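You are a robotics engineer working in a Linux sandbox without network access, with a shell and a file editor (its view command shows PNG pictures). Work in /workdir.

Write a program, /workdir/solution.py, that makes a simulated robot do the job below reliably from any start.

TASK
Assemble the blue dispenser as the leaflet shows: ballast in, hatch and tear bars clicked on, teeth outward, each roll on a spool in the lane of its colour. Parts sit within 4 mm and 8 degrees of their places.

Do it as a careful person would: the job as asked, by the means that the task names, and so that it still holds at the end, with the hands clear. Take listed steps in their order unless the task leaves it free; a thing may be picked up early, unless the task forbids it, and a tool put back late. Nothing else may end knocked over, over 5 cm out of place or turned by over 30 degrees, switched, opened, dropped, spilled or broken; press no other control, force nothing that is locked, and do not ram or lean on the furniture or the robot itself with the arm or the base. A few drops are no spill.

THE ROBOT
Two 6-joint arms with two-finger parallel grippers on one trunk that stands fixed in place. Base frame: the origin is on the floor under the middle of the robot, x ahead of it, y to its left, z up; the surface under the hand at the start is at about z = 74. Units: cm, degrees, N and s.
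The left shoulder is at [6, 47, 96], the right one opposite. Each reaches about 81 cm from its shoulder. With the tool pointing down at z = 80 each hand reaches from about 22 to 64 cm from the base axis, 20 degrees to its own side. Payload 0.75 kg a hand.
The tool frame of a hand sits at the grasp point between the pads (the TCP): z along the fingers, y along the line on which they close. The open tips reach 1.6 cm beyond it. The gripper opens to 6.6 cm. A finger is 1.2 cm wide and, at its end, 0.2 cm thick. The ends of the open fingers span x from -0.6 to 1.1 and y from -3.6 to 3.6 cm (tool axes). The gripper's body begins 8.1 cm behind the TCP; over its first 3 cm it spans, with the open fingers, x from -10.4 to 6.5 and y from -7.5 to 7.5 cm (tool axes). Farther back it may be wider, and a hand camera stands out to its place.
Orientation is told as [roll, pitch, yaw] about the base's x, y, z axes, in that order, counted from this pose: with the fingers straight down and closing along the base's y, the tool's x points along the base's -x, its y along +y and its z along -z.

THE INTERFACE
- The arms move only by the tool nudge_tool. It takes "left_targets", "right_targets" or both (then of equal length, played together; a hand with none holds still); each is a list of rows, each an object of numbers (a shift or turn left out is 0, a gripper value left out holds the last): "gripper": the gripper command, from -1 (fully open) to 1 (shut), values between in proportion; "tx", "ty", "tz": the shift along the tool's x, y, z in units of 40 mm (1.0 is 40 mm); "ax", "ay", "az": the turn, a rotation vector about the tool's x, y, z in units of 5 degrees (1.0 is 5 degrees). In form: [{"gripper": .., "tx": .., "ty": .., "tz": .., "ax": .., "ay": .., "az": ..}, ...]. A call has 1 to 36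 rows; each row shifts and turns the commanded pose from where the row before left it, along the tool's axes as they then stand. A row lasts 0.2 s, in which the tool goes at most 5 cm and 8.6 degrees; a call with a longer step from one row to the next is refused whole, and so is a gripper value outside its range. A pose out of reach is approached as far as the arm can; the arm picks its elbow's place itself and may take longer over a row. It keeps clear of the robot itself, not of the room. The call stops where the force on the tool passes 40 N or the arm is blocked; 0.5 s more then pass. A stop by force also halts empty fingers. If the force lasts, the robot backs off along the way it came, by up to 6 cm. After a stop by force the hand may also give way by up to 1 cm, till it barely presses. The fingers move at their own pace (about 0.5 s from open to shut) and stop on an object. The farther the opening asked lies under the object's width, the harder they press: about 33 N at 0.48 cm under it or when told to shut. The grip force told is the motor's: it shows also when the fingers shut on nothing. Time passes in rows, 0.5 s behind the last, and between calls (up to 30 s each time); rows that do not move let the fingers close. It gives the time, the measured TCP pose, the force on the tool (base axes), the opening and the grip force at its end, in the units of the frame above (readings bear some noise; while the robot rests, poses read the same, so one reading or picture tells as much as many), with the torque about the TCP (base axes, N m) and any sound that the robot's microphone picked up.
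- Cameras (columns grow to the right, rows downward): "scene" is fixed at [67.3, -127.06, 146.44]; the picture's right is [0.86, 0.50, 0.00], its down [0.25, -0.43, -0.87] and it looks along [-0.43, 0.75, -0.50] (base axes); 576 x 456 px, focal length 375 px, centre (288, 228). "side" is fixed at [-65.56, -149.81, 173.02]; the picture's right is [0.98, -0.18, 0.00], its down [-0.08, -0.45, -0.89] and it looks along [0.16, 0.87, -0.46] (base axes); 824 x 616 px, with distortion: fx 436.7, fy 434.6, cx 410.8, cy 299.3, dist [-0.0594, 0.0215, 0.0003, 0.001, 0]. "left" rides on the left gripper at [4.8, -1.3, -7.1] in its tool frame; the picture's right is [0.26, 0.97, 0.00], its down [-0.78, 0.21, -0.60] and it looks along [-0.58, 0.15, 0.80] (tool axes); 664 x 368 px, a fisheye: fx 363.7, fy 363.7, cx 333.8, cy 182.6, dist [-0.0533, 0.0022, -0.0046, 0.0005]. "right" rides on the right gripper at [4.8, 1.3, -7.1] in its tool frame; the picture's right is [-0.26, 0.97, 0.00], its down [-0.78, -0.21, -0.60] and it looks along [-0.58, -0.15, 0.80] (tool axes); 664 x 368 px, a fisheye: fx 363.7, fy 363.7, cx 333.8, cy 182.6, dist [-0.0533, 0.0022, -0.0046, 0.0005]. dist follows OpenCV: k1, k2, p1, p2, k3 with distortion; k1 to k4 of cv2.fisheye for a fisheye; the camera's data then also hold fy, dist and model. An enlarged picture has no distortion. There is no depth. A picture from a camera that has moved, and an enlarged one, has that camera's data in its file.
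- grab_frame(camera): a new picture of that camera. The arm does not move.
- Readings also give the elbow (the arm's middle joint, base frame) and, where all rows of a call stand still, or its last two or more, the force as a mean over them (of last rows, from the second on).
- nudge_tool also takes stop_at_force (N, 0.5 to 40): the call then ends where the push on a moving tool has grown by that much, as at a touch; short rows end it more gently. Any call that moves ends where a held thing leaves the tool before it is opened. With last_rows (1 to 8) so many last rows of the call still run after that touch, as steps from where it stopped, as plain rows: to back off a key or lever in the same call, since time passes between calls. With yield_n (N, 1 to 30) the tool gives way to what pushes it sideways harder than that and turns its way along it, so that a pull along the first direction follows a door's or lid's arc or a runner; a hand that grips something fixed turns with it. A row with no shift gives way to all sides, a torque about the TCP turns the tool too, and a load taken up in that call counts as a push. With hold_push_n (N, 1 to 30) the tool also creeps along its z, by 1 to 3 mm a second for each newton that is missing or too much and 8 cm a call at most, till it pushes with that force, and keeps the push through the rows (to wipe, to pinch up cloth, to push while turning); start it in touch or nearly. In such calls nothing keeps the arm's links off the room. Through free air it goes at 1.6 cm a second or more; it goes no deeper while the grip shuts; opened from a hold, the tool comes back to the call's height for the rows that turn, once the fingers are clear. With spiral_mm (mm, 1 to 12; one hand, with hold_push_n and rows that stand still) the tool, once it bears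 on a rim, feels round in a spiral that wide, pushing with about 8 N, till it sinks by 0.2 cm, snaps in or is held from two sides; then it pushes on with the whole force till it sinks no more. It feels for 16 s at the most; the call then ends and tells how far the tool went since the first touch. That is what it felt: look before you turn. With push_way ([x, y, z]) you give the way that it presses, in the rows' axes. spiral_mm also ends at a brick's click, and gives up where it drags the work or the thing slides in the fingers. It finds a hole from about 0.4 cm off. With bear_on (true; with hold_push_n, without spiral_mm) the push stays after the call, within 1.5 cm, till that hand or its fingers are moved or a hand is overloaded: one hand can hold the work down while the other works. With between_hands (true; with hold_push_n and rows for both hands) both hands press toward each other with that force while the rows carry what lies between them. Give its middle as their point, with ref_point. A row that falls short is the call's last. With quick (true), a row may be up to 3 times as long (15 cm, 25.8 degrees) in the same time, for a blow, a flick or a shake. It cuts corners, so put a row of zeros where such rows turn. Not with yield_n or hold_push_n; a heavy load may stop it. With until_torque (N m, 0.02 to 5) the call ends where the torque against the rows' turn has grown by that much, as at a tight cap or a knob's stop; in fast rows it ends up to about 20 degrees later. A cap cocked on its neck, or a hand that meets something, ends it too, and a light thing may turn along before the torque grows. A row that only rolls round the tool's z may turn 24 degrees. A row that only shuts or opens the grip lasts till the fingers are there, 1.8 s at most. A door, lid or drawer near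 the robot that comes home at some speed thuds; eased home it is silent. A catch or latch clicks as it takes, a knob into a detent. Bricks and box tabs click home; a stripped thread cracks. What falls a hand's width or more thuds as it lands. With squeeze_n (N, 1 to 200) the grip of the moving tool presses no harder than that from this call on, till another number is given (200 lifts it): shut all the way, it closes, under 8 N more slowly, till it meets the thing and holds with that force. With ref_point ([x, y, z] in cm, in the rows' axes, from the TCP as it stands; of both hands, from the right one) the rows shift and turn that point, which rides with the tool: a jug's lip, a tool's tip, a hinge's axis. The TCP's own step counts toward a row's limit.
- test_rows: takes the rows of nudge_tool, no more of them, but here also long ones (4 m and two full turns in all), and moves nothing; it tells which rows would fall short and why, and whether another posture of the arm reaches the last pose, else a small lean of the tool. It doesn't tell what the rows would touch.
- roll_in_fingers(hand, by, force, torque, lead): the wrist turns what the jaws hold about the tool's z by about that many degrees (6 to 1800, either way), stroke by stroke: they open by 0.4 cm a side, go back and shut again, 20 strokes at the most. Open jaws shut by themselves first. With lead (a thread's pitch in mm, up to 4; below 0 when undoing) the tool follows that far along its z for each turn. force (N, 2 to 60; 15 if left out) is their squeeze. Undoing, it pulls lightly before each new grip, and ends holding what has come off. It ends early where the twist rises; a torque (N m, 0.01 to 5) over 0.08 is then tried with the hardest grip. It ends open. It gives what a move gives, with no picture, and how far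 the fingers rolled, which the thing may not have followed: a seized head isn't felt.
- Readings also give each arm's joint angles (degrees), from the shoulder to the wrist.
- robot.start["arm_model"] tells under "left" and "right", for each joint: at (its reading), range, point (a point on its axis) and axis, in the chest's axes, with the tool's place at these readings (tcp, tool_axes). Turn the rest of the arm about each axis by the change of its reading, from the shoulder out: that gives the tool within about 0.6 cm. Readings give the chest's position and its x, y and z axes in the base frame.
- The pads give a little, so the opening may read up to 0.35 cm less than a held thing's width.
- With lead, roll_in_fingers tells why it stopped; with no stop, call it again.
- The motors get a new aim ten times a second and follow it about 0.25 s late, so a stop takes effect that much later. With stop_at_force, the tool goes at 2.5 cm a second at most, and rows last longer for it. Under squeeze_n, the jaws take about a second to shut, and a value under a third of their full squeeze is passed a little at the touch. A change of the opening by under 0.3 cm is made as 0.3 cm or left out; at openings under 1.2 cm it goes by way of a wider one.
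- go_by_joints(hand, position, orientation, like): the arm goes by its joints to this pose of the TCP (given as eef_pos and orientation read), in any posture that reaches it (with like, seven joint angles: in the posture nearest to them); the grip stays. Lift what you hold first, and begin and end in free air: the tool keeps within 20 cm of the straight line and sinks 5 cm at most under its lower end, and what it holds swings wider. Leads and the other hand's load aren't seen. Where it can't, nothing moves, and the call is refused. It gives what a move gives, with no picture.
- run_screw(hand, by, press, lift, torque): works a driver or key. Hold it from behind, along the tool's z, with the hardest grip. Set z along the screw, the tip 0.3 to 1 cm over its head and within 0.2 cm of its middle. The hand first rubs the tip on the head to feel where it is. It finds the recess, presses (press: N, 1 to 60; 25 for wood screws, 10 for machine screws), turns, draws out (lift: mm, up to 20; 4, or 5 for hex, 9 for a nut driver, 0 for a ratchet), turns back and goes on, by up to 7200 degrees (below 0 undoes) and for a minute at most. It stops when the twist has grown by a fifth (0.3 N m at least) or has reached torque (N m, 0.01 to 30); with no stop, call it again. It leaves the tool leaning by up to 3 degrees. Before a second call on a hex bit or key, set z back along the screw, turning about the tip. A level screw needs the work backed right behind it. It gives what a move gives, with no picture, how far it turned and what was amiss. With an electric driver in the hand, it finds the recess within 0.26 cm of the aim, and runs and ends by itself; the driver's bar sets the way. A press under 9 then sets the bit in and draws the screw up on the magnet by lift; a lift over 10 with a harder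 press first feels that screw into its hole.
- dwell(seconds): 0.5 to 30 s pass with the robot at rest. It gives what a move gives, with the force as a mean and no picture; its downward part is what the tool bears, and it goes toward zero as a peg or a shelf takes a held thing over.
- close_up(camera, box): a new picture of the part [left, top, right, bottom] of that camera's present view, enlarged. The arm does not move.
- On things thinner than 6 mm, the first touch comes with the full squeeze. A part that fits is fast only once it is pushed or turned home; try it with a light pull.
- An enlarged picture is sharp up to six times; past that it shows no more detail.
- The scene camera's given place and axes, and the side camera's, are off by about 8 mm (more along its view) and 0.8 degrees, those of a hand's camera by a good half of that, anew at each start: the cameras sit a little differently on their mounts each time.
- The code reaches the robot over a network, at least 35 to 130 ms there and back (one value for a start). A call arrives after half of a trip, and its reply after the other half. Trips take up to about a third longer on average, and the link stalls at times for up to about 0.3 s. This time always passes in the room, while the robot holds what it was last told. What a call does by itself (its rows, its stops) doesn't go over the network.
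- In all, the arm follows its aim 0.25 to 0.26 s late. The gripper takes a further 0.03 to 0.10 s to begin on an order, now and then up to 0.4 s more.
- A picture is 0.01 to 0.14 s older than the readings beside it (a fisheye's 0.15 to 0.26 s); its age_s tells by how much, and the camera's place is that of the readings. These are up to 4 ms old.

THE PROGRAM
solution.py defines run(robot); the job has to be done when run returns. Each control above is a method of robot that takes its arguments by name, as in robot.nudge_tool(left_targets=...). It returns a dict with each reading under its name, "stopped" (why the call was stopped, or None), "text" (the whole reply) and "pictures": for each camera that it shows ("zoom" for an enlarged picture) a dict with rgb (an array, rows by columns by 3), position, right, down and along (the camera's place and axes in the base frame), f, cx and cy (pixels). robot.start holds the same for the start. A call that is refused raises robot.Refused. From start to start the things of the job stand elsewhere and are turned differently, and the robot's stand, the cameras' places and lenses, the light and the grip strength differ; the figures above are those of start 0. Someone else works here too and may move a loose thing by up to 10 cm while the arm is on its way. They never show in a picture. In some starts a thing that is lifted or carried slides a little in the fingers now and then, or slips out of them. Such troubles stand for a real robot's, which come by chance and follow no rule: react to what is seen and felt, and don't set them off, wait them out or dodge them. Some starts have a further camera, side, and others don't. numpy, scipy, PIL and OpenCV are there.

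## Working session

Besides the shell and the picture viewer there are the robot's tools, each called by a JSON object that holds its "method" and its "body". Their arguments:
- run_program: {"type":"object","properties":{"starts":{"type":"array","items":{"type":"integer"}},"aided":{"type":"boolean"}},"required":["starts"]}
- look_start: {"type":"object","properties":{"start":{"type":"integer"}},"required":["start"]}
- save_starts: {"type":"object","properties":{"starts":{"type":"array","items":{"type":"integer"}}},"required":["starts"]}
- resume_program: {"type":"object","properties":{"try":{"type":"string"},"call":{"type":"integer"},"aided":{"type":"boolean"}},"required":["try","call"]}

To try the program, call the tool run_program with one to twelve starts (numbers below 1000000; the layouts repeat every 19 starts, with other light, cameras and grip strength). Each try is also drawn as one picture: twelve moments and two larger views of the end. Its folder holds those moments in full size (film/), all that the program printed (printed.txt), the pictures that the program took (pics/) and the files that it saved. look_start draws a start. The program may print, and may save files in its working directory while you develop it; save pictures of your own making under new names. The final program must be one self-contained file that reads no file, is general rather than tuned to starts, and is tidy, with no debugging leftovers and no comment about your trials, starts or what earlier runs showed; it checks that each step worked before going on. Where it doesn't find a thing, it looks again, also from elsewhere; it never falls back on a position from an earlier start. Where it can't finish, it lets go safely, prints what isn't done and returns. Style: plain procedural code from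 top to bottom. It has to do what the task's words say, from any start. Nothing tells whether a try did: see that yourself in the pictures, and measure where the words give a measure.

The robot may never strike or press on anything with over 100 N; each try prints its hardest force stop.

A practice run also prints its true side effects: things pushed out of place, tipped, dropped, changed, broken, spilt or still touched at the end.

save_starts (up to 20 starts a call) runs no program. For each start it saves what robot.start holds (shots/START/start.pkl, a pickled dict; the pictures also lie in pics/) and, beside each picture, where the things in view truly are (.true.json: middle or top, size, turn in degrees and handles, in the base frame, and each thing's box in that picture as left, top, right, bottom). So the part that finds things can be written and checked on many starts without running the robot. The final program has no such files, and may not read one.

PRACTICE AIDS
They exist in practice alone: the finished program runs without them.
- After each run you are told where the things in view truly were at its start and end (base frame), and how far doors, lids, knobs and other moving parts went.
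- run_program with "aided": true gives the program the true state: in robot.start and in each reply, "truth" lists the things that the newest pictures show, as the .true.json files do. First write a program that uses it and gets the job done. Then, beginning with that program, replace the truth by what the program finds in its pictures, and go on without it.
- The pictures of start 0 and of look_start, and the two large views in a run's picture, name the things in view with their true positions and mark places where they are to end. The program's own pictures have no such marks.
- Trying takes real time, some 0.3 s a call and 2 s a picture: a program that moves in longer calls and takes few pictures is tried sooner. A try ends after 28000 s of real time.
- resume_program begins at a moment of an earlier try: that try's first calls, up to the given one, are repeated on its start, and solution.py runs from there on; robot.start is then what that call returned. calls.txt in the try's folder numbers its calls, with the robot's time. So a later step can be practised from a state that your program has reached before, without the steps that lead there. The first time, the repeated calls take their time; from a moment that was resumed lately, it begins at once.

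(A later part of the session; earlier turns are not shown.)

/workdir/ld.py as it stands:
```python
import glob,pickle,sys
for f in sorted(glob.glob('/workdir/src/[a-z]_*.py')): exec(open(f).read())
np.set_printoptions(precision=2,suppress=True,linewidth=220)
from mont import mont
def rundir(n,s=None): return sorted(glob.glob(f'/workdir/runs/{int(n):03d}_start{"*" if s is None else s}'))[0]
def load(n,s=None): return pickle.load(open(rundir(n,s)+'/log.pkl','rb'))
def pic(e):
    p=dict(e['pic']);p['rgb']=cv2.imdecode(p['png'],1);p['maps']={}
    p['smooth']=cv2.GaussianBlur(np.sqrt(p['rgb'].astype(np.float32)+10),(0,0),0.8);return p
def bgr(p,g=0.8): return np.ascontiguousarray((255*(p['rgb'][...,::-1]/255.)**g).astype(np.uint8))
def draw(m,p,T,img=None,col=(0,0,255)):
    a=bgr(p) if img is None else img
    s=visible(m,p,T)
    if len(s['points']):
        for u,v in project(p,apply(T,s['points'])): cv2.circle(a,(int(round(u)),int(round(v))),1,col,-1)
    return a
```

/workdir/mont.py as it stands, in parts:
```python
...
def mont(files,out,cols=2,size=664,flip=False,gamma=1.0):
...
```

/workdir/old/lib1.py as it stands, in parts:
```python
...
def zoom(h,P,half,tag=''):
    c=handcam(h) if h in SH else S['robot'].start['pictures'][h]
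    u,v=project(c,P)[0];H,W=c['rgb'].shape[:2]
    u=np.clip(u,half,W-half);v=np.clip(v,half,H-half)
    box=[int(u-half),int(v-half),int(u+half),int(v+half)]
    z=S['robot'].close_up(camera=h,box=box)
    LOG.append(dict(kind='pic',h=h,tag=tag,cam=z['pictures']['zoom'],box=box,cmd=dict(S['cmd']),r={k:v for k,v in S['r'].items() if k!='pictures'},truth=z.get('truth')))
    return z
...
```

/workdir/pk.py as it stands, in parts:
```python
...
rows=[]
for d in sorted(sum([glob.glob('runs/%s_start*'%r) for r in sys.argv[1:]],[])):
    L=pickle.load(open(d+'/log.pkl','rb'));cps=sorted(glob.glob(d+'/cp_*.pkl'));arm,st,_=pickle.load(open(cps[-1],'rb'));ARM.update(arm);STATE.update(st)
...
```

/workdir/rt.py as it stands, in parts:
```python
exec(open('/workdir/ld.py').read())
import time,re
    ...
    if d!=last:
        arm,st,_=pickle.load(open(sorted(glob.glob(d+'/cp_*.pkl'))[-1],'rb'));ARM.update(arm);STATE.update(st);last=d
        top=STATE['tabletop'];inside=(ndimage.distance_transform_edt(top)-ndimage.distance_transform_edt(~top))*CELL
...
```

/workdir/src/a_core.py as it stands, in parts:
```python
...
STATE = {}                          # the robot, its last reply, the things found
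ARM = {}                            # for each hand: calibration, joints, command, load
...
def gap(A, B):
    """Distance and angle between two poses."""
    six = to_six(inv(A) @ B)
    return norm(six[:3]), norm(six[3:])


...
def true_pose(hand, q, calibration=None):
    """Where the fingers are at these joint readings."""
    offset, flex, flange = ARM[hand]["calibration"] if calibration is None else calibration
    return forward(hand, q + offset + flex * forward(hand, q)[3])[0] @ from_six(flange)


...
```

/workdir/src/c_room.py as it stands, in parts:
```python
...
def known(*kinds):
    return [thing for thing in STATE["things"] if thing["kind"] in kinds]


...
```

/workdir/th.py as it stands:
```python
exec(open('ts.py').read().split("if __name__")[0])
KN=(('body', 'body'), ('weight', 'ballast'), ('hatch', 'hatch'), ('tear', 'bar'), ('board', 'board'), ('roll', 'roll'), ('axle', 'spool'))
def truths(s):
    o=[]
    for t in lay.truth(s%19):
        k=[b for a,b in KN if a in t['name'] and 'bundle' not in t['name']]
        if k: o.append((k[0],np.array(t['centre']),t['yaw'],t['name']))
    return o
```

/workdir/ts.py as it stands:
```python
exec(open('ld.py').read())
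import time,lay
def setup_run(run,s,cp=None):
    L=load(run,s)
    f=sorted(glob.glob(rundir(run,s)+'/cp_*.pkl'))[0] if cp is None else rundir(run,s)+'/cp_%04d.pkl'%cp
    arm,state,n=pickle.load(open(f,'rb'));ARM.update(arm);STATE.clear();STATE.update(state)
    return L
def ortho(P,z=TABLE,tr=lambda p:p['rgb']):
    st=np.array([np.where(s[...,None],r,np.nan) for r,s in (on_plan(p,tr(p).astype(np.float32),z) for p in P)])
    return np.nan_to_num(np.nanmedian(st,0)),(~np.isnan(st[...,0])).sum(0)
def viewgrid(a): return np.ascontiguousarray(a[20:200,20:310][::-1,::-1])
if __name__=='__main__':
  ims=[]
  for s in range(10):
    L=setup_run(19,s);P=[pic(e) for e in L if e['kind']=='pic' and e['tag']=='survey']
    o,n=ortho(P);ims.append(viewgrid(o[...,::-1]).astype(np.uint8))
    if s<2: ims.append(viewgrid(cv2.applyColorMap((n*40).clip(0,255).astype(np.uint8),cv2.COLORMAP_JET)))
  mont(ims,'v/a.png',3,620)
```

```bash
cd /workdir && cat mont.py && python3 - <<'E'
import glob,cv2
from mont import mont
fs=sorted(glob.glob('/workdir/runs/036_start123/pics/*zoom.png'))[:15]
ims=[]
for f in ['/workdir/runs/036_start123/pics/000_right.png']+sorted(glob.glob('/workdir/runs/036_start123/pics/00[1-5]_right.png'))+fs:
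    a=cv2.imread(f);cv2.putText(a,f[-13:],(5,25),0,.8,(0,255,255),2);ims.append(a)
mont(ims,'v/a.png',6,300)
E
ls runs/036_start123/film; cat src/b_edges.py | sed -n 150,341p
```

```text
import sys,cv2,numpy as np,os
def mont(files,out,cols=2,size=664,flip=False,gamma=1.0):
    ims=[]
    for f in files:
        a=cv2.imread(f) if isinstance(f,str) else f
        if flip: a=a[::-1,::-1]
        s=size/max(a.shape[:2]); a=cv2.resize(a,None,fx=s,fy=s,interpolation=cv2.INTER_AREA if s<1 else cv2.INTER_CUBIC)
        if gamma!=1: a=(255*(a/255.)**gamma).astype(np.uint8)
        a=a.copy()
        if isinstance(f,str): cv2.putText(a,os.path.basename(f)[:-4],(4,16),0,0.5,(0,255,255),1)
        ims.append(a)
    H=max(a.shape[0] for a in ims)
    ims=[np.pad(a,((0,H-a.shape[0]),(0,size-a.shape[1]),(0,0))) for a in ims]
    while len(ims)%cols: ims.append(ims[0]*0)
    cv2.imwrite(out,np.vstack([np.hstack(ims[i:i+cols]) for i in range(0,len(ims),cols)]))
if __name__=='__main__':
    import argparse,glob
    p=argparse.ArgumentParser();p.add_argument('dir');p.add_argument('ids',nargs='*');p.add_argument('-o',default='v/a.png');p.add_argument('-c',type=int,default=2);p.add_argument('-s',type=int,default=664);p.add_argument('-f',action='store_true');p.add_argument('-g',type=float,default=1.)
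    a=p.parse_args()
    d=a.dir if os.path.isdir(a.dir) and not a.dir.isdigit() else glob.glob(f'runs/{int(a.dir):03d}_*')[0]
    fs=[]
    for i in a.ids:
        fs+=sorted(glob.glob(f'{d}/pics/{int(i):03d}_*.png')) if i.isdigit() else sorted(glob.glob(f'{d}/{i}'))
    mont(fs,a.o,a.c,a.s,a.f,a.g)
00_0s.png
01_29s.png
02_93s.png
03_119s.png
04_178s.png
05_252s.png
06_371s.png
07_506s.png
08_660s.png
09_872s.png
10_1168s.png
11_1406s.png
          "reel": round_shape(ROLL_EDGES + SPOOL_EDGES, tube(3.3, 5.41, -1.5, 1.5) + SPOOL_CORE,
                              [(5.41, -1.4, 1.4)] + STUBS)}
SQUASH = pose((0, 4.6, 0.8), np.diag([1, 0.96, 1])) @ pose((0, -4.6, -0.8))     # of a roll that is held by its wall
PLAY = 0.15     # of a spool in its roll
MODELS.update({"pinched " + kind: dict(MODELS[kind], squashed=True) for kind in ("roll", "reel")})


# ---------------------------------------------------------------- pictures, and fitting shapes to them

def project(picture, points):
    """Pixels of points given in the camera's axes."""
    x, y, z = np.moveaxis(points, -1, 0)
    if picture.get("model") == "fisheye":
        radius = np.hypot(x, y) + 1e-9
        angle = np.arctan2(radius, z)
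        scale = angle * np.polyval([*picture["dist"][::-1], 1], angle * angle) / radius
    else:
        scale = 1 / np.maximum(z, 1e-3)
    return np.stack([picture["cx"] + picture["f"] * scale * x, picture["cy"] + picture.get("fy", picture["f"]) * scale * y], -1)


def prepared(hand, picture):
    """Adds what the fits need: the camera's true pose, a smoothed copy, and what stands before the lens."""
    arm = ARM[hand]
    return dict(picture, hand=hand, q=arm["q"], camera=tool(hand) @ arm["mount"], maps={},
                smooth=cv2.GaussianBlur(np.sqrt(picture["rgb"].astype(np.float32) + 10), (0, 0), 0.8),
                screens=[(arm["mount"], finger_planes(arm["opening"]))])


def wide_view(hand):
    return prepared(hand, STATE["robot"].grab_frame(camera=hand)["pictures"][hand])


def close_view(hand, points, margin=15):
    """An enlarged picture that takes in these points of the room."""
    lens = ARM[hand]["lens"]
    height, width = lens["rgb"].shape[:2]
    pixels = project(lens, apply(inv(tool(hand) @ ARM[hand]["mount"]), np.atleast_2d(points)))
    low, high = pixels.min(0).clip(0, (width, height)), pixels.max(0).clip(0, (width, height))
    half = int(np.clip((high - low).max() / 2 + margin, 40, height / 2))
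    u, v = ((low + high) / 2).clip(half, (width - half, height - half)).astype(int).tolist()
    reply = STATE["robot"].close_up(camera=hand, box=[u - half, v - half, u + half, v + half])
    return prepared(hand, reply["pictures"]["zoom"])


def in_sight(picture, points):
    """Which points (camera axes) lie in the picture with nothing before them."""
    height, width = picture["rgb"].shape[:2]
    pixels = project(picture, points)
    seen = (points[:, 2] > 1) & np.all((pixels > 3) & (pixels < (width - 4, height - 4)), axis=1)
    for frame, planes in picture["screens"]:
        seen[seen] = ~hidden(planes, apply(frame, points[seen]), frame[:3, 3])
    return seen


def visible(model, picture, T):
    """The edge points that show in the picture, spread evenly over it."""
    eye = inv(T)[:3, 3]
    if picture["f"] / norm(eye) < 20:
        model = model.get("from_afar", model)
    for radius, z0, z1 in model.get("drums", ()):
        if norm(eye[:2]) > radius + 0.5:
            spread = np.degrees(np.arccos(radius / norm(eye[:2])))
            sides = [turn("z", heading(eye) + side * spread) @ (radius, 0, z)
                     for side in (-1, 1) for z in np.arange(z0, z1, 0.1)]
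            model = dict(model, points=np.vstack([model["points"], sides]),
                         ways=np.vstack([model["ways"], [(0, 0, 1)] * len(sides)]))
    seen = in_sight(picture, apply(T, model["points"]))
    seen[seen] = ~hidden(model["planes"], model["points"][seen], eye, 0.05)
    model = thinned(model, seen)
    if not seen.any():
        return model
    if model.get("squashed"):
        tape = norm(model["points"][:, :2], axis=1, keepdims=True) > 3.8
        model["points"] = np.where(tape, apply(SQUASH, model["points"]), model["points"] + (0, PLAY, 0))
    pixels = project(picture, apply(T, model["points"]))
    spacing = np.clip(np.ptp(pixels, axis=0).max() / 70, 1, 7)
    return thinned(model, np.unique((pixels // spacing) @ (1, 1e4), return_index=True)[1])


def edge_pixels(model, picture, T):
    pixels = project(picture, apply(T, model["points"]))
    along = project(picture, apply(T, model["points"] + 0.01 * model["ways"])) - pixels
    return pixels, along / (norm(along, axis=-1, keepdims=True) + 1e-9)


def nearest_edges(model, picture, T, reach):
    """For each model point the image edge beside it: its pixel, its normal and its strength."""
    pixels, along = edge_pixels(model, picture, T)
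    normal, steps = np.c_[-along[:, 1], along[:, 0]], np.arange(-reach - 2, reach + 3)
    profile = 0
    for shift in range(-2, 3):
        at = ((pixels + shift * along)[:, None] + steps[None, :, None] * normal[:, None]).astype(np.float32)
        profile = profile + cv2.remap(picture["smooth"], at[..., 0], at[..., 1], cv2.INTER_LINEAR,
                                      borderMode=cv2.BORDER_REPLICATE) / 5
    slope = norm(profile[:, 2:] - profile[:, :-2], axis=2)
    before, here, after = slope[:, :-2], slope[:, 1:-1], slope[:, 2:]
    strength = np.where((here >= before) & (here > after) & (here > 0.15), np.minimum(here / 0.8, 1), 0)
    offset = steps[2:-2] + (0.5 * (before - after) / np.minimum(before - 2 * here + after, -1e-6)).clip(-1, 1)
    best = np.arange(len(pixels)), (strength * np.exp(-0.5 * (steps[2:-2] / (0.6 * reach)) ** 2)).argmax(1)
    return pixels + normal * offset[best][:, None], normal, strength[best]


def fit(model, picture, T, spread, reaches=(12, 9, 7, 5, 4, 3, 3), frame=None, six=np.zeros(6)):
    """Draws the pose T (camera axes) onto the picture's edges. It may go by about spread along and about
    the axes of a frame, beginning at six. Returns the share of edge points that match, and the pose."""
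    frame = T if frame is None else frame
    within, prior = inv(frame) @ T, np.diag(4 / np.square(spread))
    for reach in reaches:
        seen = visible(model, picture, frame @ from_six(six) @ within)
        if len(seen["points"]) < 12:
            return 0.0, T
        found, normal, strength = nearest_edges(seen, picture, frame @ from_six(six) @ within, reach)

        def misses(at):
            return ((found - project(picture, apply(frame @ from_six(at) @ within, seen["points"]))) * normal).sum(-1)

        for _ in range(3):
            miss, *nudged = misses(six + 1e-3 * np.eye(7, 6, -1))
            slopes, weight = (miss - nudged).T / 1e-3, strength / (1 + (miss / (0.25 * reach)) ** 2) ** 2
            six = six + np.linalg.solve(slopes.T @ (slopes * weight[:, None]) + prior,
                                        slopes.T @ (weight * miss) - prior @ six)
    return np.mean(strength * (np.abs(misses(six)) < 0.4 * reaches[-1])), frame @ from_six(six) @ within


def best_fit(fits):
    return max(fits, key=lambda pair: pair[0])


def edge_maps(picture, shrink):
    """How strongly an edge of each of eight directions passes through each pixel of a shrunk picture."""
    if shrink not in picture["maps"]:
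        small = cv2.resize(picture["smooth"], None, fx=1 / shrink, fy=1 / shrink, interpolation=cv2.INTER_AREA)
        gx, gy = cv2.Sobel(small, cv2.CV_32F, 1, 0) / 4, cv2.Sobel(small, cv2.CV_32F, 0, 1) / 4
        maps = []
        for angle in np.arange(8, dtype=np.float32) * np.float32(np.pi / 8):
            across = norm(gx * np.cos(angle) + gy * np.sin(angle), axis=2)
            along = norm(gy * np.cos(angle) - gx * np.sin(angle), axis=2)
            edge = np.clip(across - 1.5 * along - 0.1, 0, 0.6) / 0.6
            maps.append(cv2.GaussianBlur(edge, (0, 0), 1.2) - cv2.GaussianBlur(edge, (0, 0), 6))
        picture["maps"][shrink] = np.array(maps)
    return picture["maps"][shrink]


def directions(along):
    return np.round(np.arctan2(along[..., 0], -along[..., 1]) / (np.pi / 8)).astype(int) % 8


def search(model, picture, guesses, reach, shrink=3):
    """Shifts each guess across the picture by up to reach pixels; returns them, best match first."""
    reach = max(1, int(reach / shrink))
    maps = np.pad(edge_maps(picture, shrink), ((0, 0), (reach + 1,) * 2, (reach + 1,) * 2))
    sample = thinned(model, np.random.default_rng(0).permutation(len(model["points"]))[:750])
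    results = []
    for T in guesses:
        seen = visible(sample, picture, T)
        if len(seen["points"]) < 12:
            continue
        pixels, along = edge_pixels(seen, picture, T)
        bins, corners = directions(along), np.round((pixels + 0.5) / shrink + 0.5).astype(int)
        score = sum(maps[b, v:v + 2 * reach + 1, u:u + 2 * reach + 1] for b, (u, v) in zip(bins, corners))
        dv, du = (np.array(np.unravel_index(score.argmax(), score.shape)) - reach) * shrink
        middle = apply(T, seen["points"]).mean(0)
        shift = np.array([du, dv, 0]) * middle[2] / picture["f"]
        results.append((score.max() / (len(bins) + 20), pose(shift) @ T))
    return [T for _, T in sorted(results, key=lambda result: -result[0])]


def explore(model, picture, T, spread, frame):
    """Scatters poses round T and lets the best ones climb on to the picture's edges.
    Returns their shifts and turns in the frame, best match first."""
    random, seen = STATE["random"], visible(model, picture, T)
    if len(seen["points"]) < 12:
        return np.zeros((1, 6))
    seen = thinned(seen, random.permutation(len(seen["points"]))[:130])
    size = np.ptp(project(picture, apply(T, seen["points"])), axis=0).max()

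    def scores(sixes, coarseness):
        shrink = int(np.clip(coarseness * size / 500, 1, coarseness))
        maps = edge_maps(picture, shrink)
        pixels, along = edge_pixels(seen, picture, frame @ from_six(sixes.reshape(-1, 6)) @ inv(frame) @ T)
        at = (pixels / shrink).astype(int)
        u, v = np.moveaxis(at.clip(0, np.array(maps.shape[:0:-1]) - 1), -1, 0)
        return (maps[directions(along), v, u] * (u == at[..., 0]) * (v == at[..., 1])).sum(1).reshape(sixes.shape[:-1])

    sixes = random.normal(size=(1500, 6)) * spread * random.uniform(0, 1.6, (1500, 1))
    sixes = sixes[np.argsort(-scores(sixes, 10))]
    for keep, coarseness, step in ((20, 10, 0.3), (16, 6, 0.2), (12, 6, 0.12), (8, 3, 0.08), (6, 3, 0.04)):
        tries = sixes[:keep, None] + random.normal(size=(keep, 50, 6)) * spread * step * np.linspace(0, 1.3, 50)[:, None]
        marks = scores(tries, coarseness)
        sixes = tries[np.arange(keep), marks.argmax(1)][np.argsort(-marks.max(1))]
    return sixes
```

View /workdir/v/a.png

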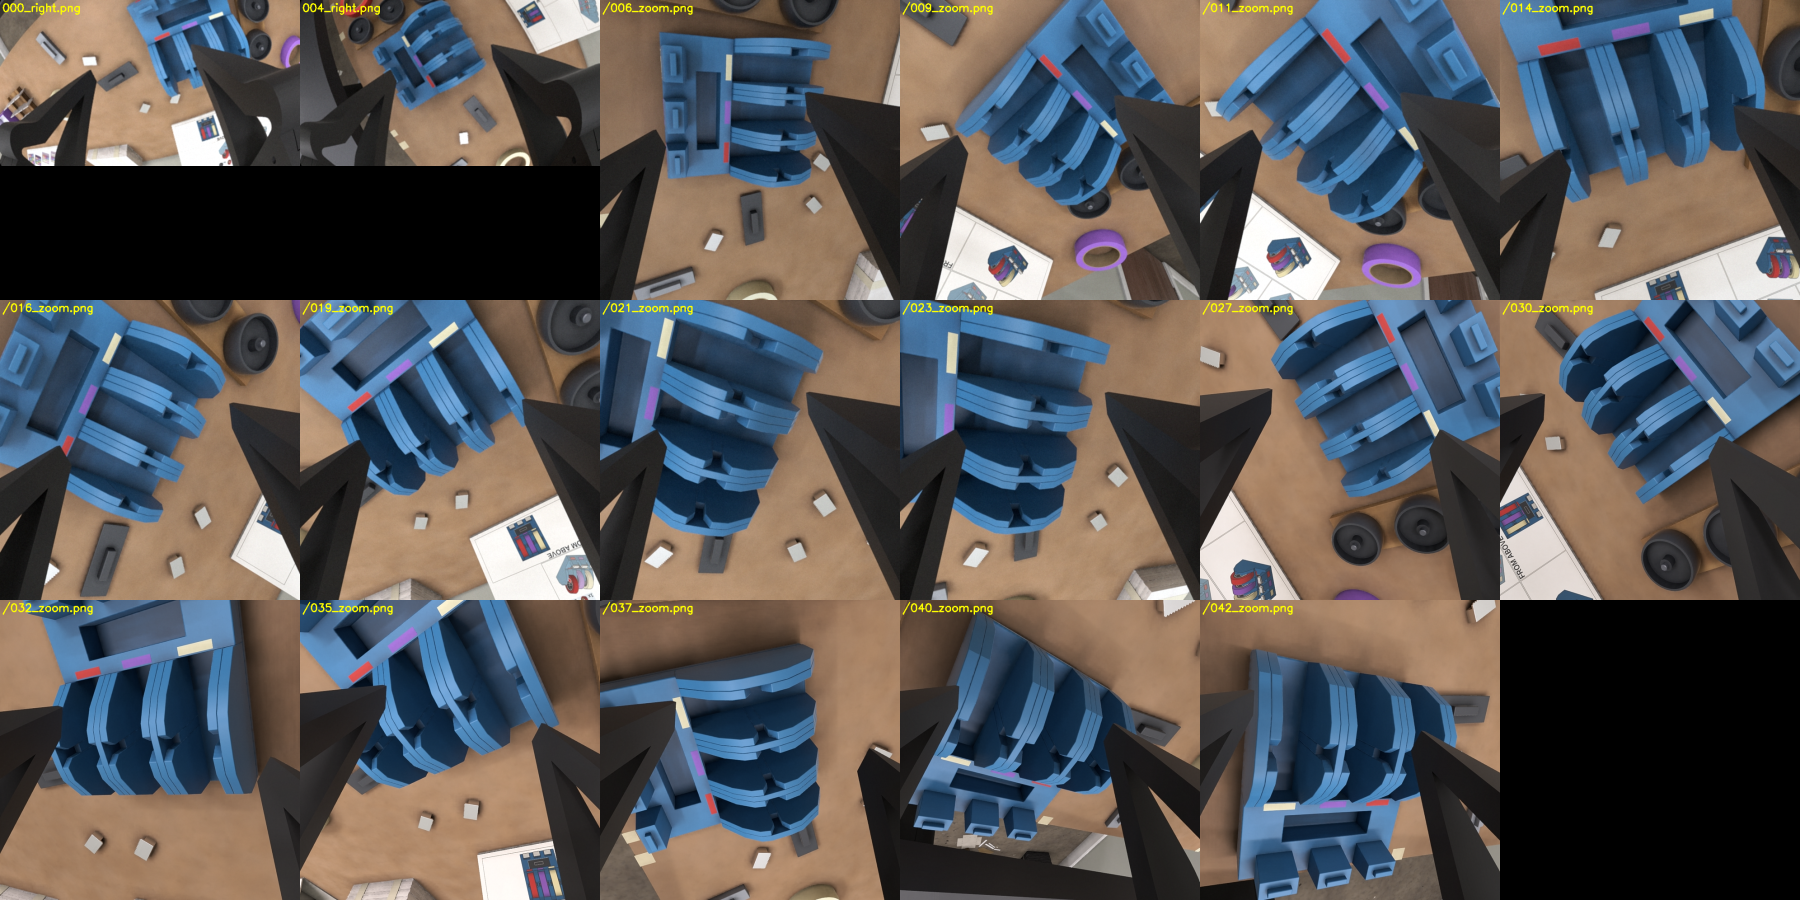

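View /workdir/runs/036_start112/film.png

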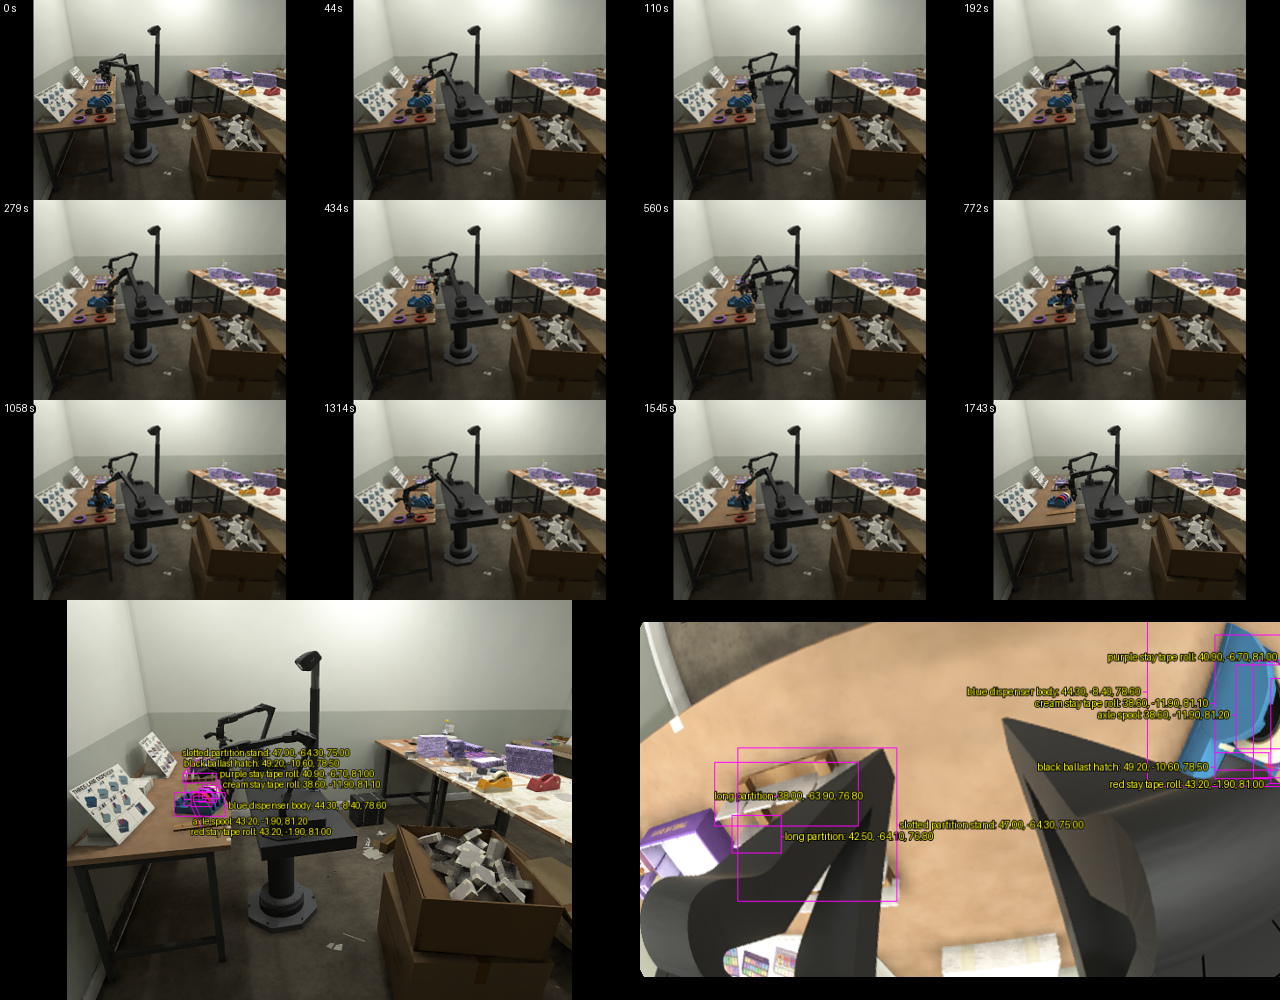

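```bash
cd /workdir && ls runs/036_start112/pics | grep png | sed 's/.png//;s/_zoom/z/;s/_left/L/;s/_right/R/' | tr '\n' ' '; sed -n 1,150p src/b_edges.py
```

```text
000L 000R 000_scene 000_side 004R 006z 009z 011z 013z 016z 018z 021z 023z 027z 030z 032z 035z 037z 040z 042z 045L 047L 050L 052L 055L 057L 061R 064R 066R 068R 071R 073R 075R 078R 080R 083z 092z 096z 104z 114z 117z 123z 130z 134z 140z 143z 152z 157L 159L 161L 163L 165L 167L 172R 174R 176R 178R 180R 182R 184R 187R 189R 193z 196z 199z 205z 207z 216z 224z 228z 232z 240z 243z 251z 253z 263z 270z 273z 280z 283z 286z 293z 296z 299z 305z 308z 315z 322z 324z 331z 335z 337z 348z 351z 353z 355z 367z 369z 371z 383z 386z 389z 398z 400z 402z 410z 414z 418z 422z 435z 438z 440z 447z 449z 451z 517z 519z 585L 587L 589L 591L 593L 595L 599R 601R 603R 605R 607R 610R 612R 614R 616R 619z 621z 624z 635z 637z 639z 650z 652z 658z 661z 663z 672z 675z 678z 686z 688z 690z 698z 703z 706z 723z 726z 734z 737z 739z 749z 751z 758z 760z 762z 770z 773z 777z 784z 787z 789z 801z 804z 808z 818z 826z 832z 
# ---------------------------------------------------------------- shapes, as convex solids with edges

def box(x0, x1, y0, y1, z0, z1):
    return [(x, y, z) for x in (x0, x1) for y in (y0, y1) for z in (z0, z1)]


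def slab(x0, x1, outline):
    return [(x, y, z) for x in (x0, x1) for y, z in outline]


def loop(points):
    return [(points[i - 1], points[i]) for i in range(len(points))]


def circle(radius, z, count=48):
    return [(radius * np.cos(a), radius * np.sin(a), z) for a in np.arange(count) * 2 * np.pi / count]


def faces(solid):
    planes = ConvexHull(np.array(solid, float)).equations
    return planes[np.unique(planes.round(4), axis=0, return_index=True)[1]]


def shape(solids, lines=(), rounded=(), step=0.2):
    """Points along the edges of solids and along drawn lines; rounded solids only hide what is behind."""
    planes = [faces(solid) for solid in solids]
    edges = [(a, b, True) for a, b in lines]
    for solid, own in zip(solids, planes):
        touching = np.abs(np.array(solid) @ own[:, :3].T + own[:, 3]) < 1e-3
        for i, j in itertools.combinations(range(len(solid)), 2):
            shared = own[touching[i] & touching[j], :3]
            if len(shared) == 2 and shared[0] @ shared[1] < 0.85:
                edges.append((solid[i], solid[j], False))
    points, ways, drawn = [], [], []
    for a, b, is_line in edges:
        a, b = np.array(a, float), np.array(b, float)
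        count = max(1, int(norm(b - a) / step))
        points += [a + (b - a) * (k + 0.5) / count for k in range(count)]
        ways += [(b - a) / norm(b - a)] * count
        drawn += [is_line] * count
    points, ways = np.array(points), np.array(ways)
    u = np.cross(ways, [0.31, 0.57, 0.76])
    u /= norm(u, axis=1, keepdims=True)
    filled = np.zeros(len(points))
    for a in np.arange(24) * np.pi / 12 if solids else ():
        probe = points + 0.02 * (np.cos(a) * u + np.sin(a) * np.cross(ways, u))
        filled += np.any([(probe @ own[:, :3].T + own[:, 3]).max(1) < 0 for own in planes], axis=0)
    real = np.array(drawn) | ((np.abs(filled - 12) > 1.5) & (filled < 22))
    return {"points": points[real], "ways": ways[real], "planes": planes + [faces(solid) for solid in rounded]}


def thinned(model, keep):
    return dict(model, points=model["points"][keep], ways=model["ways"][keep])


def hidden(planes, points, eye, grazing=0.0):
    """Which points have a solid before them, or within that angle (in radians) of their line of sight."""
    result = np.zeros(len(points), bool)
    rays = eye - points
    cones = grazing * norm(rays, axis=1, keepdims=True)
    for own in planes:
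        outside, rate = points @ own[:, :3].T + own[:, 3] + 0.03, rays @ own[:, :3].T - cones
        along = -outside / np.where(np.abs(rate) < 1e-9, 1e-9, rate)
        result |= np.where(rate < 0, along, 0).max(1).clip(0) < np.where(rate >= 0, along, 1).min(1).clip(None, 1)
    return result


def fingers(opening, length, margin=0.0):
    """The two wedge-shaped fingers in the tool frame."""
    return [[(TIP[0] + x, side * (opening / 2 + y), TIP[2] - back + (0 if back else margin))
             for back in (0, length)
             for x in (0.5 + 0.192 * back + margin, -0.5 - 0.363 * back - margin)
             for y in (-0.01 + 0.101 * back - margin, 0.175 + 0.443 * back + margin)] for side in (-1, 1)]


def finger_planes(opening):
    """The fingers with their round bosses, as far as they hide things."""
    bosses = [[(1.9 + x, side * (opening / 2 + y), z - 5.08) for x, z, _ in circle(0.88, 0, 12) for y in (0.95, 2.7)]
              for side in (-1, 1)]
    return [faces(solid) for solid in fingers(opening, 8.0, 0.06) + bosses]


def body_shape():
    half, end, deck, floor, wall, notch = 8.9, 10.75, 3.79, 1.02, 1.75, 2.45
    solids = [box(-half, half, -end, end, 0, floor), box(-half, half, -end, -6.88, floor, deck),
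              box(-half, half, -3.84, -2.37, floor, deck), box(-half, -5.03, -6.88, -3.84, floor, deck),
              box(5.03, half, -6.88, -3.84, floor, deck)]
    front = [(-2.37, floor), (-2.37, 4.55), (-0.7, 6.71), (1.13, 8.55), (2.67, 9.13)]
    back = [(4.85, 9.13), (6.38, 8.88), (8.94, 7.36), (end, 4.02), (end, floor)]
    lines = []
    for x in LANES:
        solids.append(slab(x - 1.79, x + 1.79, [(-end, deck), (-10.46, 6.99), (-8.58, 6.99), (-7.99, deck)]))
        solids.append(box(x - 1.07, x + 1.07, -9.8, -9.25, 6.99, 7.55))
        for a, b in ((x - wall, x - notch), (x + wall, x + notch)):
            solids.append(slab(a, b, front + [(3.3, 8.1), (3.3, floor)]))
            solids.append(slab(a, b, back + [(4.23, floor), (4.23, 8.1)]))
            solids.append(box(a, b, 3.3, 4.23, floor, 6.52))
        lines += loop([(x - 1.51, -3.19, deck), (x + 1.51, -3.19, deck), (x + 1.51, -2.45, deck), (x - 1.51, -2.45, deck)])
        lines += loop([(x - 1.63, -end, 0.95), (x + 1.63, -end, 0.95), (x + 1.63, -end, 2.8), (x - 1.63, -end, 2.8)])
    borders = [-half] + [x + side * notch for x in LANES for side in (-1, 1)] + [half]
    solids += [slab(a, b, front + back) for a, b in zip(borders[::2], borders[1::2])]
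    return shape(solids, lines)


def tube(inner, outer, z0, z1, count=16):
    rims = [circle(radius, z, count) for radius in (inner / np.cos(np.pi / count), outer) for z in (z0, z1)]
    return [[rim[i - 1] for rim in rims] + [rim[i] for rim in rims] for i in range(count)]


def round_shape(circles, rounded, drums):
    """Circles (radius, height) on both faces of a thing that is alike either way up; drums show an outline."""
    rims = [np.array(circle(radius, side * z, int(16 + 40 * radius))) for radius, z in circles for side in (-1, 1)]
    points = np.vstack(rims)
    ways = np.cross([0, 0, 1], points)
    return dict(points=points, ways=ways / norm(ways, axis=1, keepdims=True), drums=drums,
                planes=[faces(solid) for solid in rounded])


def bar_shape():
    teeth = [(0.1505 * (i - 11), -1.395 if i % 2 else -1.245, 1.11) for i in range(23)]
    block = box(-1.695, 1.695, -0.785, 0.785, 0, 1.11)
    socket = loop([(-1.17, -0.36, 0), (1.17, -0.36, 0), (1.17, 0.36, 0), (-1.17, 0.36, 0)])
    model = shape([block, box(-1.695, 1.695, -1.23, -0.785, 0.91, 1.11)], list(zip(teeth, teeth[1:])) + socket, step=0.1)
    x, y, z = model["points"].T
    x[(np.abs(x) > 1.69) & (y > -0.785) & (z > 1.1)] *= 0.977      # the block's ends are bevelled
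    return dict(thinned(model, np.abs(y + 1.23) > 1e-3),
                from_afar=shape([block, box(-1.695, 1.695, -1.32, -0.785, 0.91, 1.11)], socket, step=0.15))


def board_shape():
    rims = [line for y in HOLES for line in loop(np.add(circle(0.45, 1.2, 24), (0, y, 0)))]
    return shape([box(-3.6, 3.6, -14, 14, 0, 1.2)], rims, step=0.3)


LANES = (-5.61, 0.0, 5.61)
HOLES = (-10.0, 0.0, 10.0)
ROLL_EDGES, ROLL_WALL = [(5.41, 1.5), (4.06, 1.5), (3.82, 1.5)], tube(3.82, 5.41, -1.5, 1.5)
SPOOL_EDGES = [(3.59, 1.5), (3.3, 1.5), (3.3, 0.2), (0.8, 0.2), (0.8, 1.5), (0.32, 2.2)]
SPOOL_CORE = [circle(radius, -z, 16) + circle(radius, z, 16) for radius, z in ((3.5, 0.2), (0.8, 1.5), (0.4, 2.1))]
STUBS = [(0.4, -2.1, -1.6), (0.4, 1.6, 2.1)]
MODELS = {"body": body_shape(), "bar": bar_shape(),
          "ballast": shape([box(-4.885, 4.885, -1.385, 1.385, 0, 1.18), box(-2.48, 2.48, -0.585, 0.585, 1.18, 2.08)]),
          "hatch": shape([box(-4.88, 4.88, -1.43, 1.43, 0, 0.45), box(-5.37, 5.37, -1.865, 1.865, 0.45, 0.73),
                          box(-2.125, 2.125, -0.575, 0.575, 0.73, 1.8)]),
          "board": board_shape(),
          "roll": round_shape(ROLL_EDGES, ROLL_WALL, [(5.41, -1.4, 1.4)]),
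          "spool": round_shape(SPOOL_EDGES + [(3.75, 1.34)], tube(3.3, 3.62, -1.5, 1.5) + SPOOL_CORE
                               + tube(3.5, 3.75, -1.3, 1.3, 12), [(3.75, -1.2, 1.2)] + STUBS),
          "reel": round_shape(ROLL_EDGES + SPOOL_EDGES, tube(3.3, 5.41, -1.5, 1.5) + SPOOL_CORE,
```

```bash
cd /workdir && python3 mont.py runs/036_start112 130 134 140 143 152 193 196 199 205 207 216 435 438 440 447 449 451 517 519 619 621 624 635 637 -c 6 -s 320
```

```text
(no output)
```

View /workdir/v/a.png

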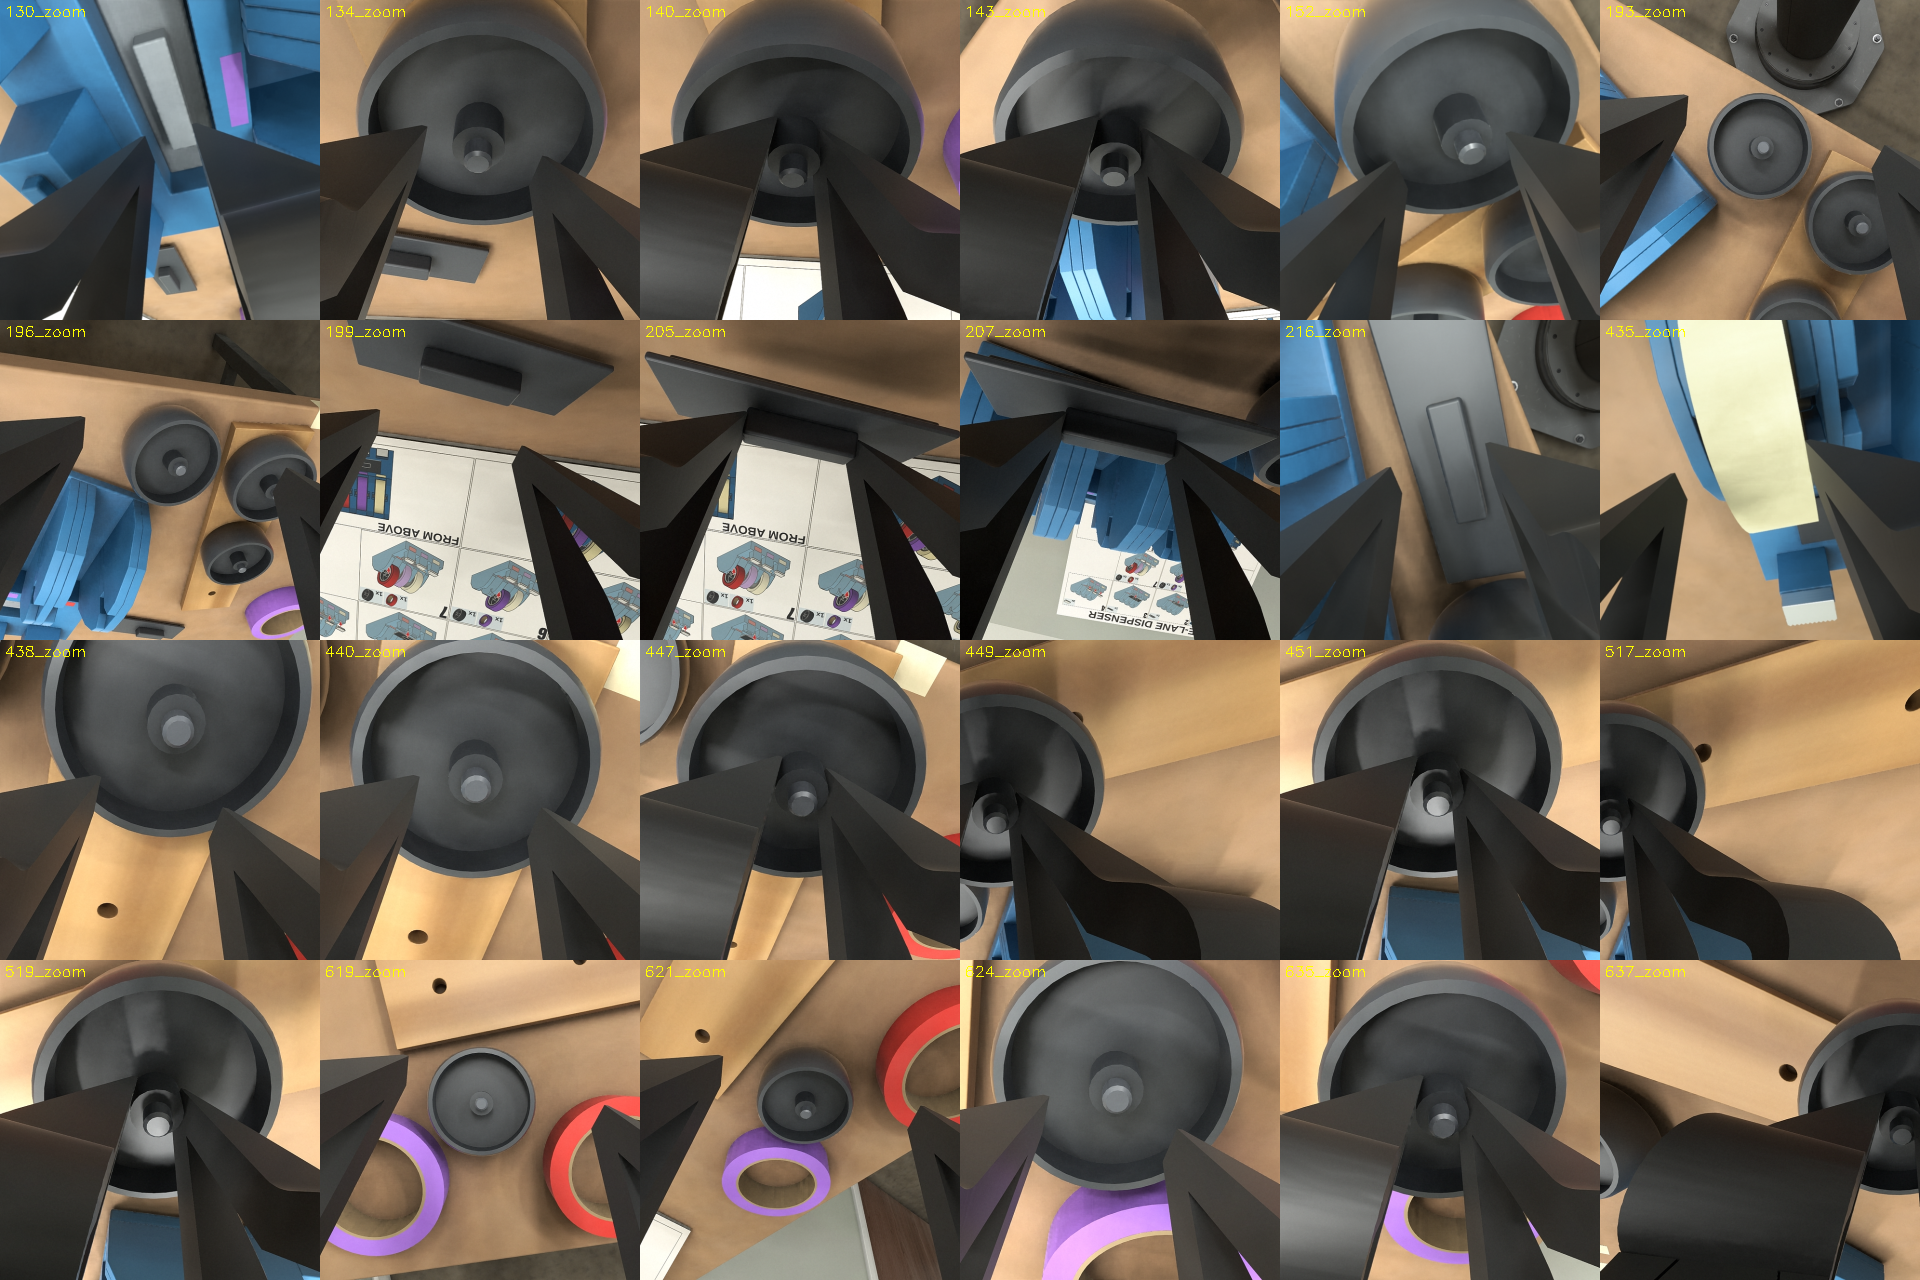

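```bash
cd /workdir && cat > cr.py <<'E'
exec(open('/workdir/ld.py').read())
for d in sorted(sum([glob.glob('runs/%s_start*'%r) for r in sys.argv[1:]],[])):
    cps=sorted(glob.glob(d+'/cp_*.pkl'))
    if not cps: continue
    arm,st,_=pickle.load(open(cps[0],'rb'));ARM.update(arm);STATE.update(st);B=known('body')[0]['T']
    g=np.array([gap(B,true_pose(h,q)@ARM[h]['mount']@T) for h,q,T in STATE['sightings']])
    print(d[5:],len(g),sum(s[0]=='left' for s in STATE['sightings']),np.sort(g[:,0])[[len(g)//2,-2,-1]],np.sort(g[:,1])[[len(g)//2,-2,-1]],end=' | ')
    L=pickle.load(open(d+'/log.pkl','rb'));b=[]
    for e in L:
        if e['kind']=='pic' and e['truth']:
            tr=e['truth'];tr=sum([v if isinstance(v,list) else [] for v in tr.values()],[]) if isinstance(tr,dict) else tr
            b+=[t for t in tr if 'board' in str(t.get('name'))]
    print(np.subtract(b[-1]['middle'],b[0]['middle'])[:2] if b else '')
E
python3 cr.py 030 031 032 033 034 2>&1 | tail -50
```

```text
030_start39 15 7 [0.04 0.05 0.06] [0.08 0.15 0.16] | Traceback (most recent call last):
  File "/workdir/cr.py", line 13, in <module>
    print(np.subtract(b[-1]['middle'],b[0]['middle'])[:2] if b else '')
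                      ~~~~~^^^^^^^^^^
KeyError: 'middle'
```

```bash
cd /workdir && grep -n "def truths" -A10 th.py; python3 - <<'E'
import pickle
L=pickle.load(open('/workdir/runs/034_start76/log.pkl','rb'))
e=[e for e in L if e['kind']=='pic' and e['truth']][5];print(e['truth'][0])
E
```

```text
3:def truths(s):
4-    o=[]
5-    for t in lay.truth(s%19):
6-        k=[b for a,b in KN if a in t['name'] and 'bundle' not in t['name']]
7-        if k: o.append((k[0],np.array(t['centre']),t['yaw'],t['name']))
8-    return o
{'name': 'blue dispenser body', 'centre': [48.7, 1.8, 78.6], 'size': [17.8, 21.5, 9.3], 'yaw': -70.0, 'tilt': 0, 'foot_top_z': [74.0, 83.3]}
```

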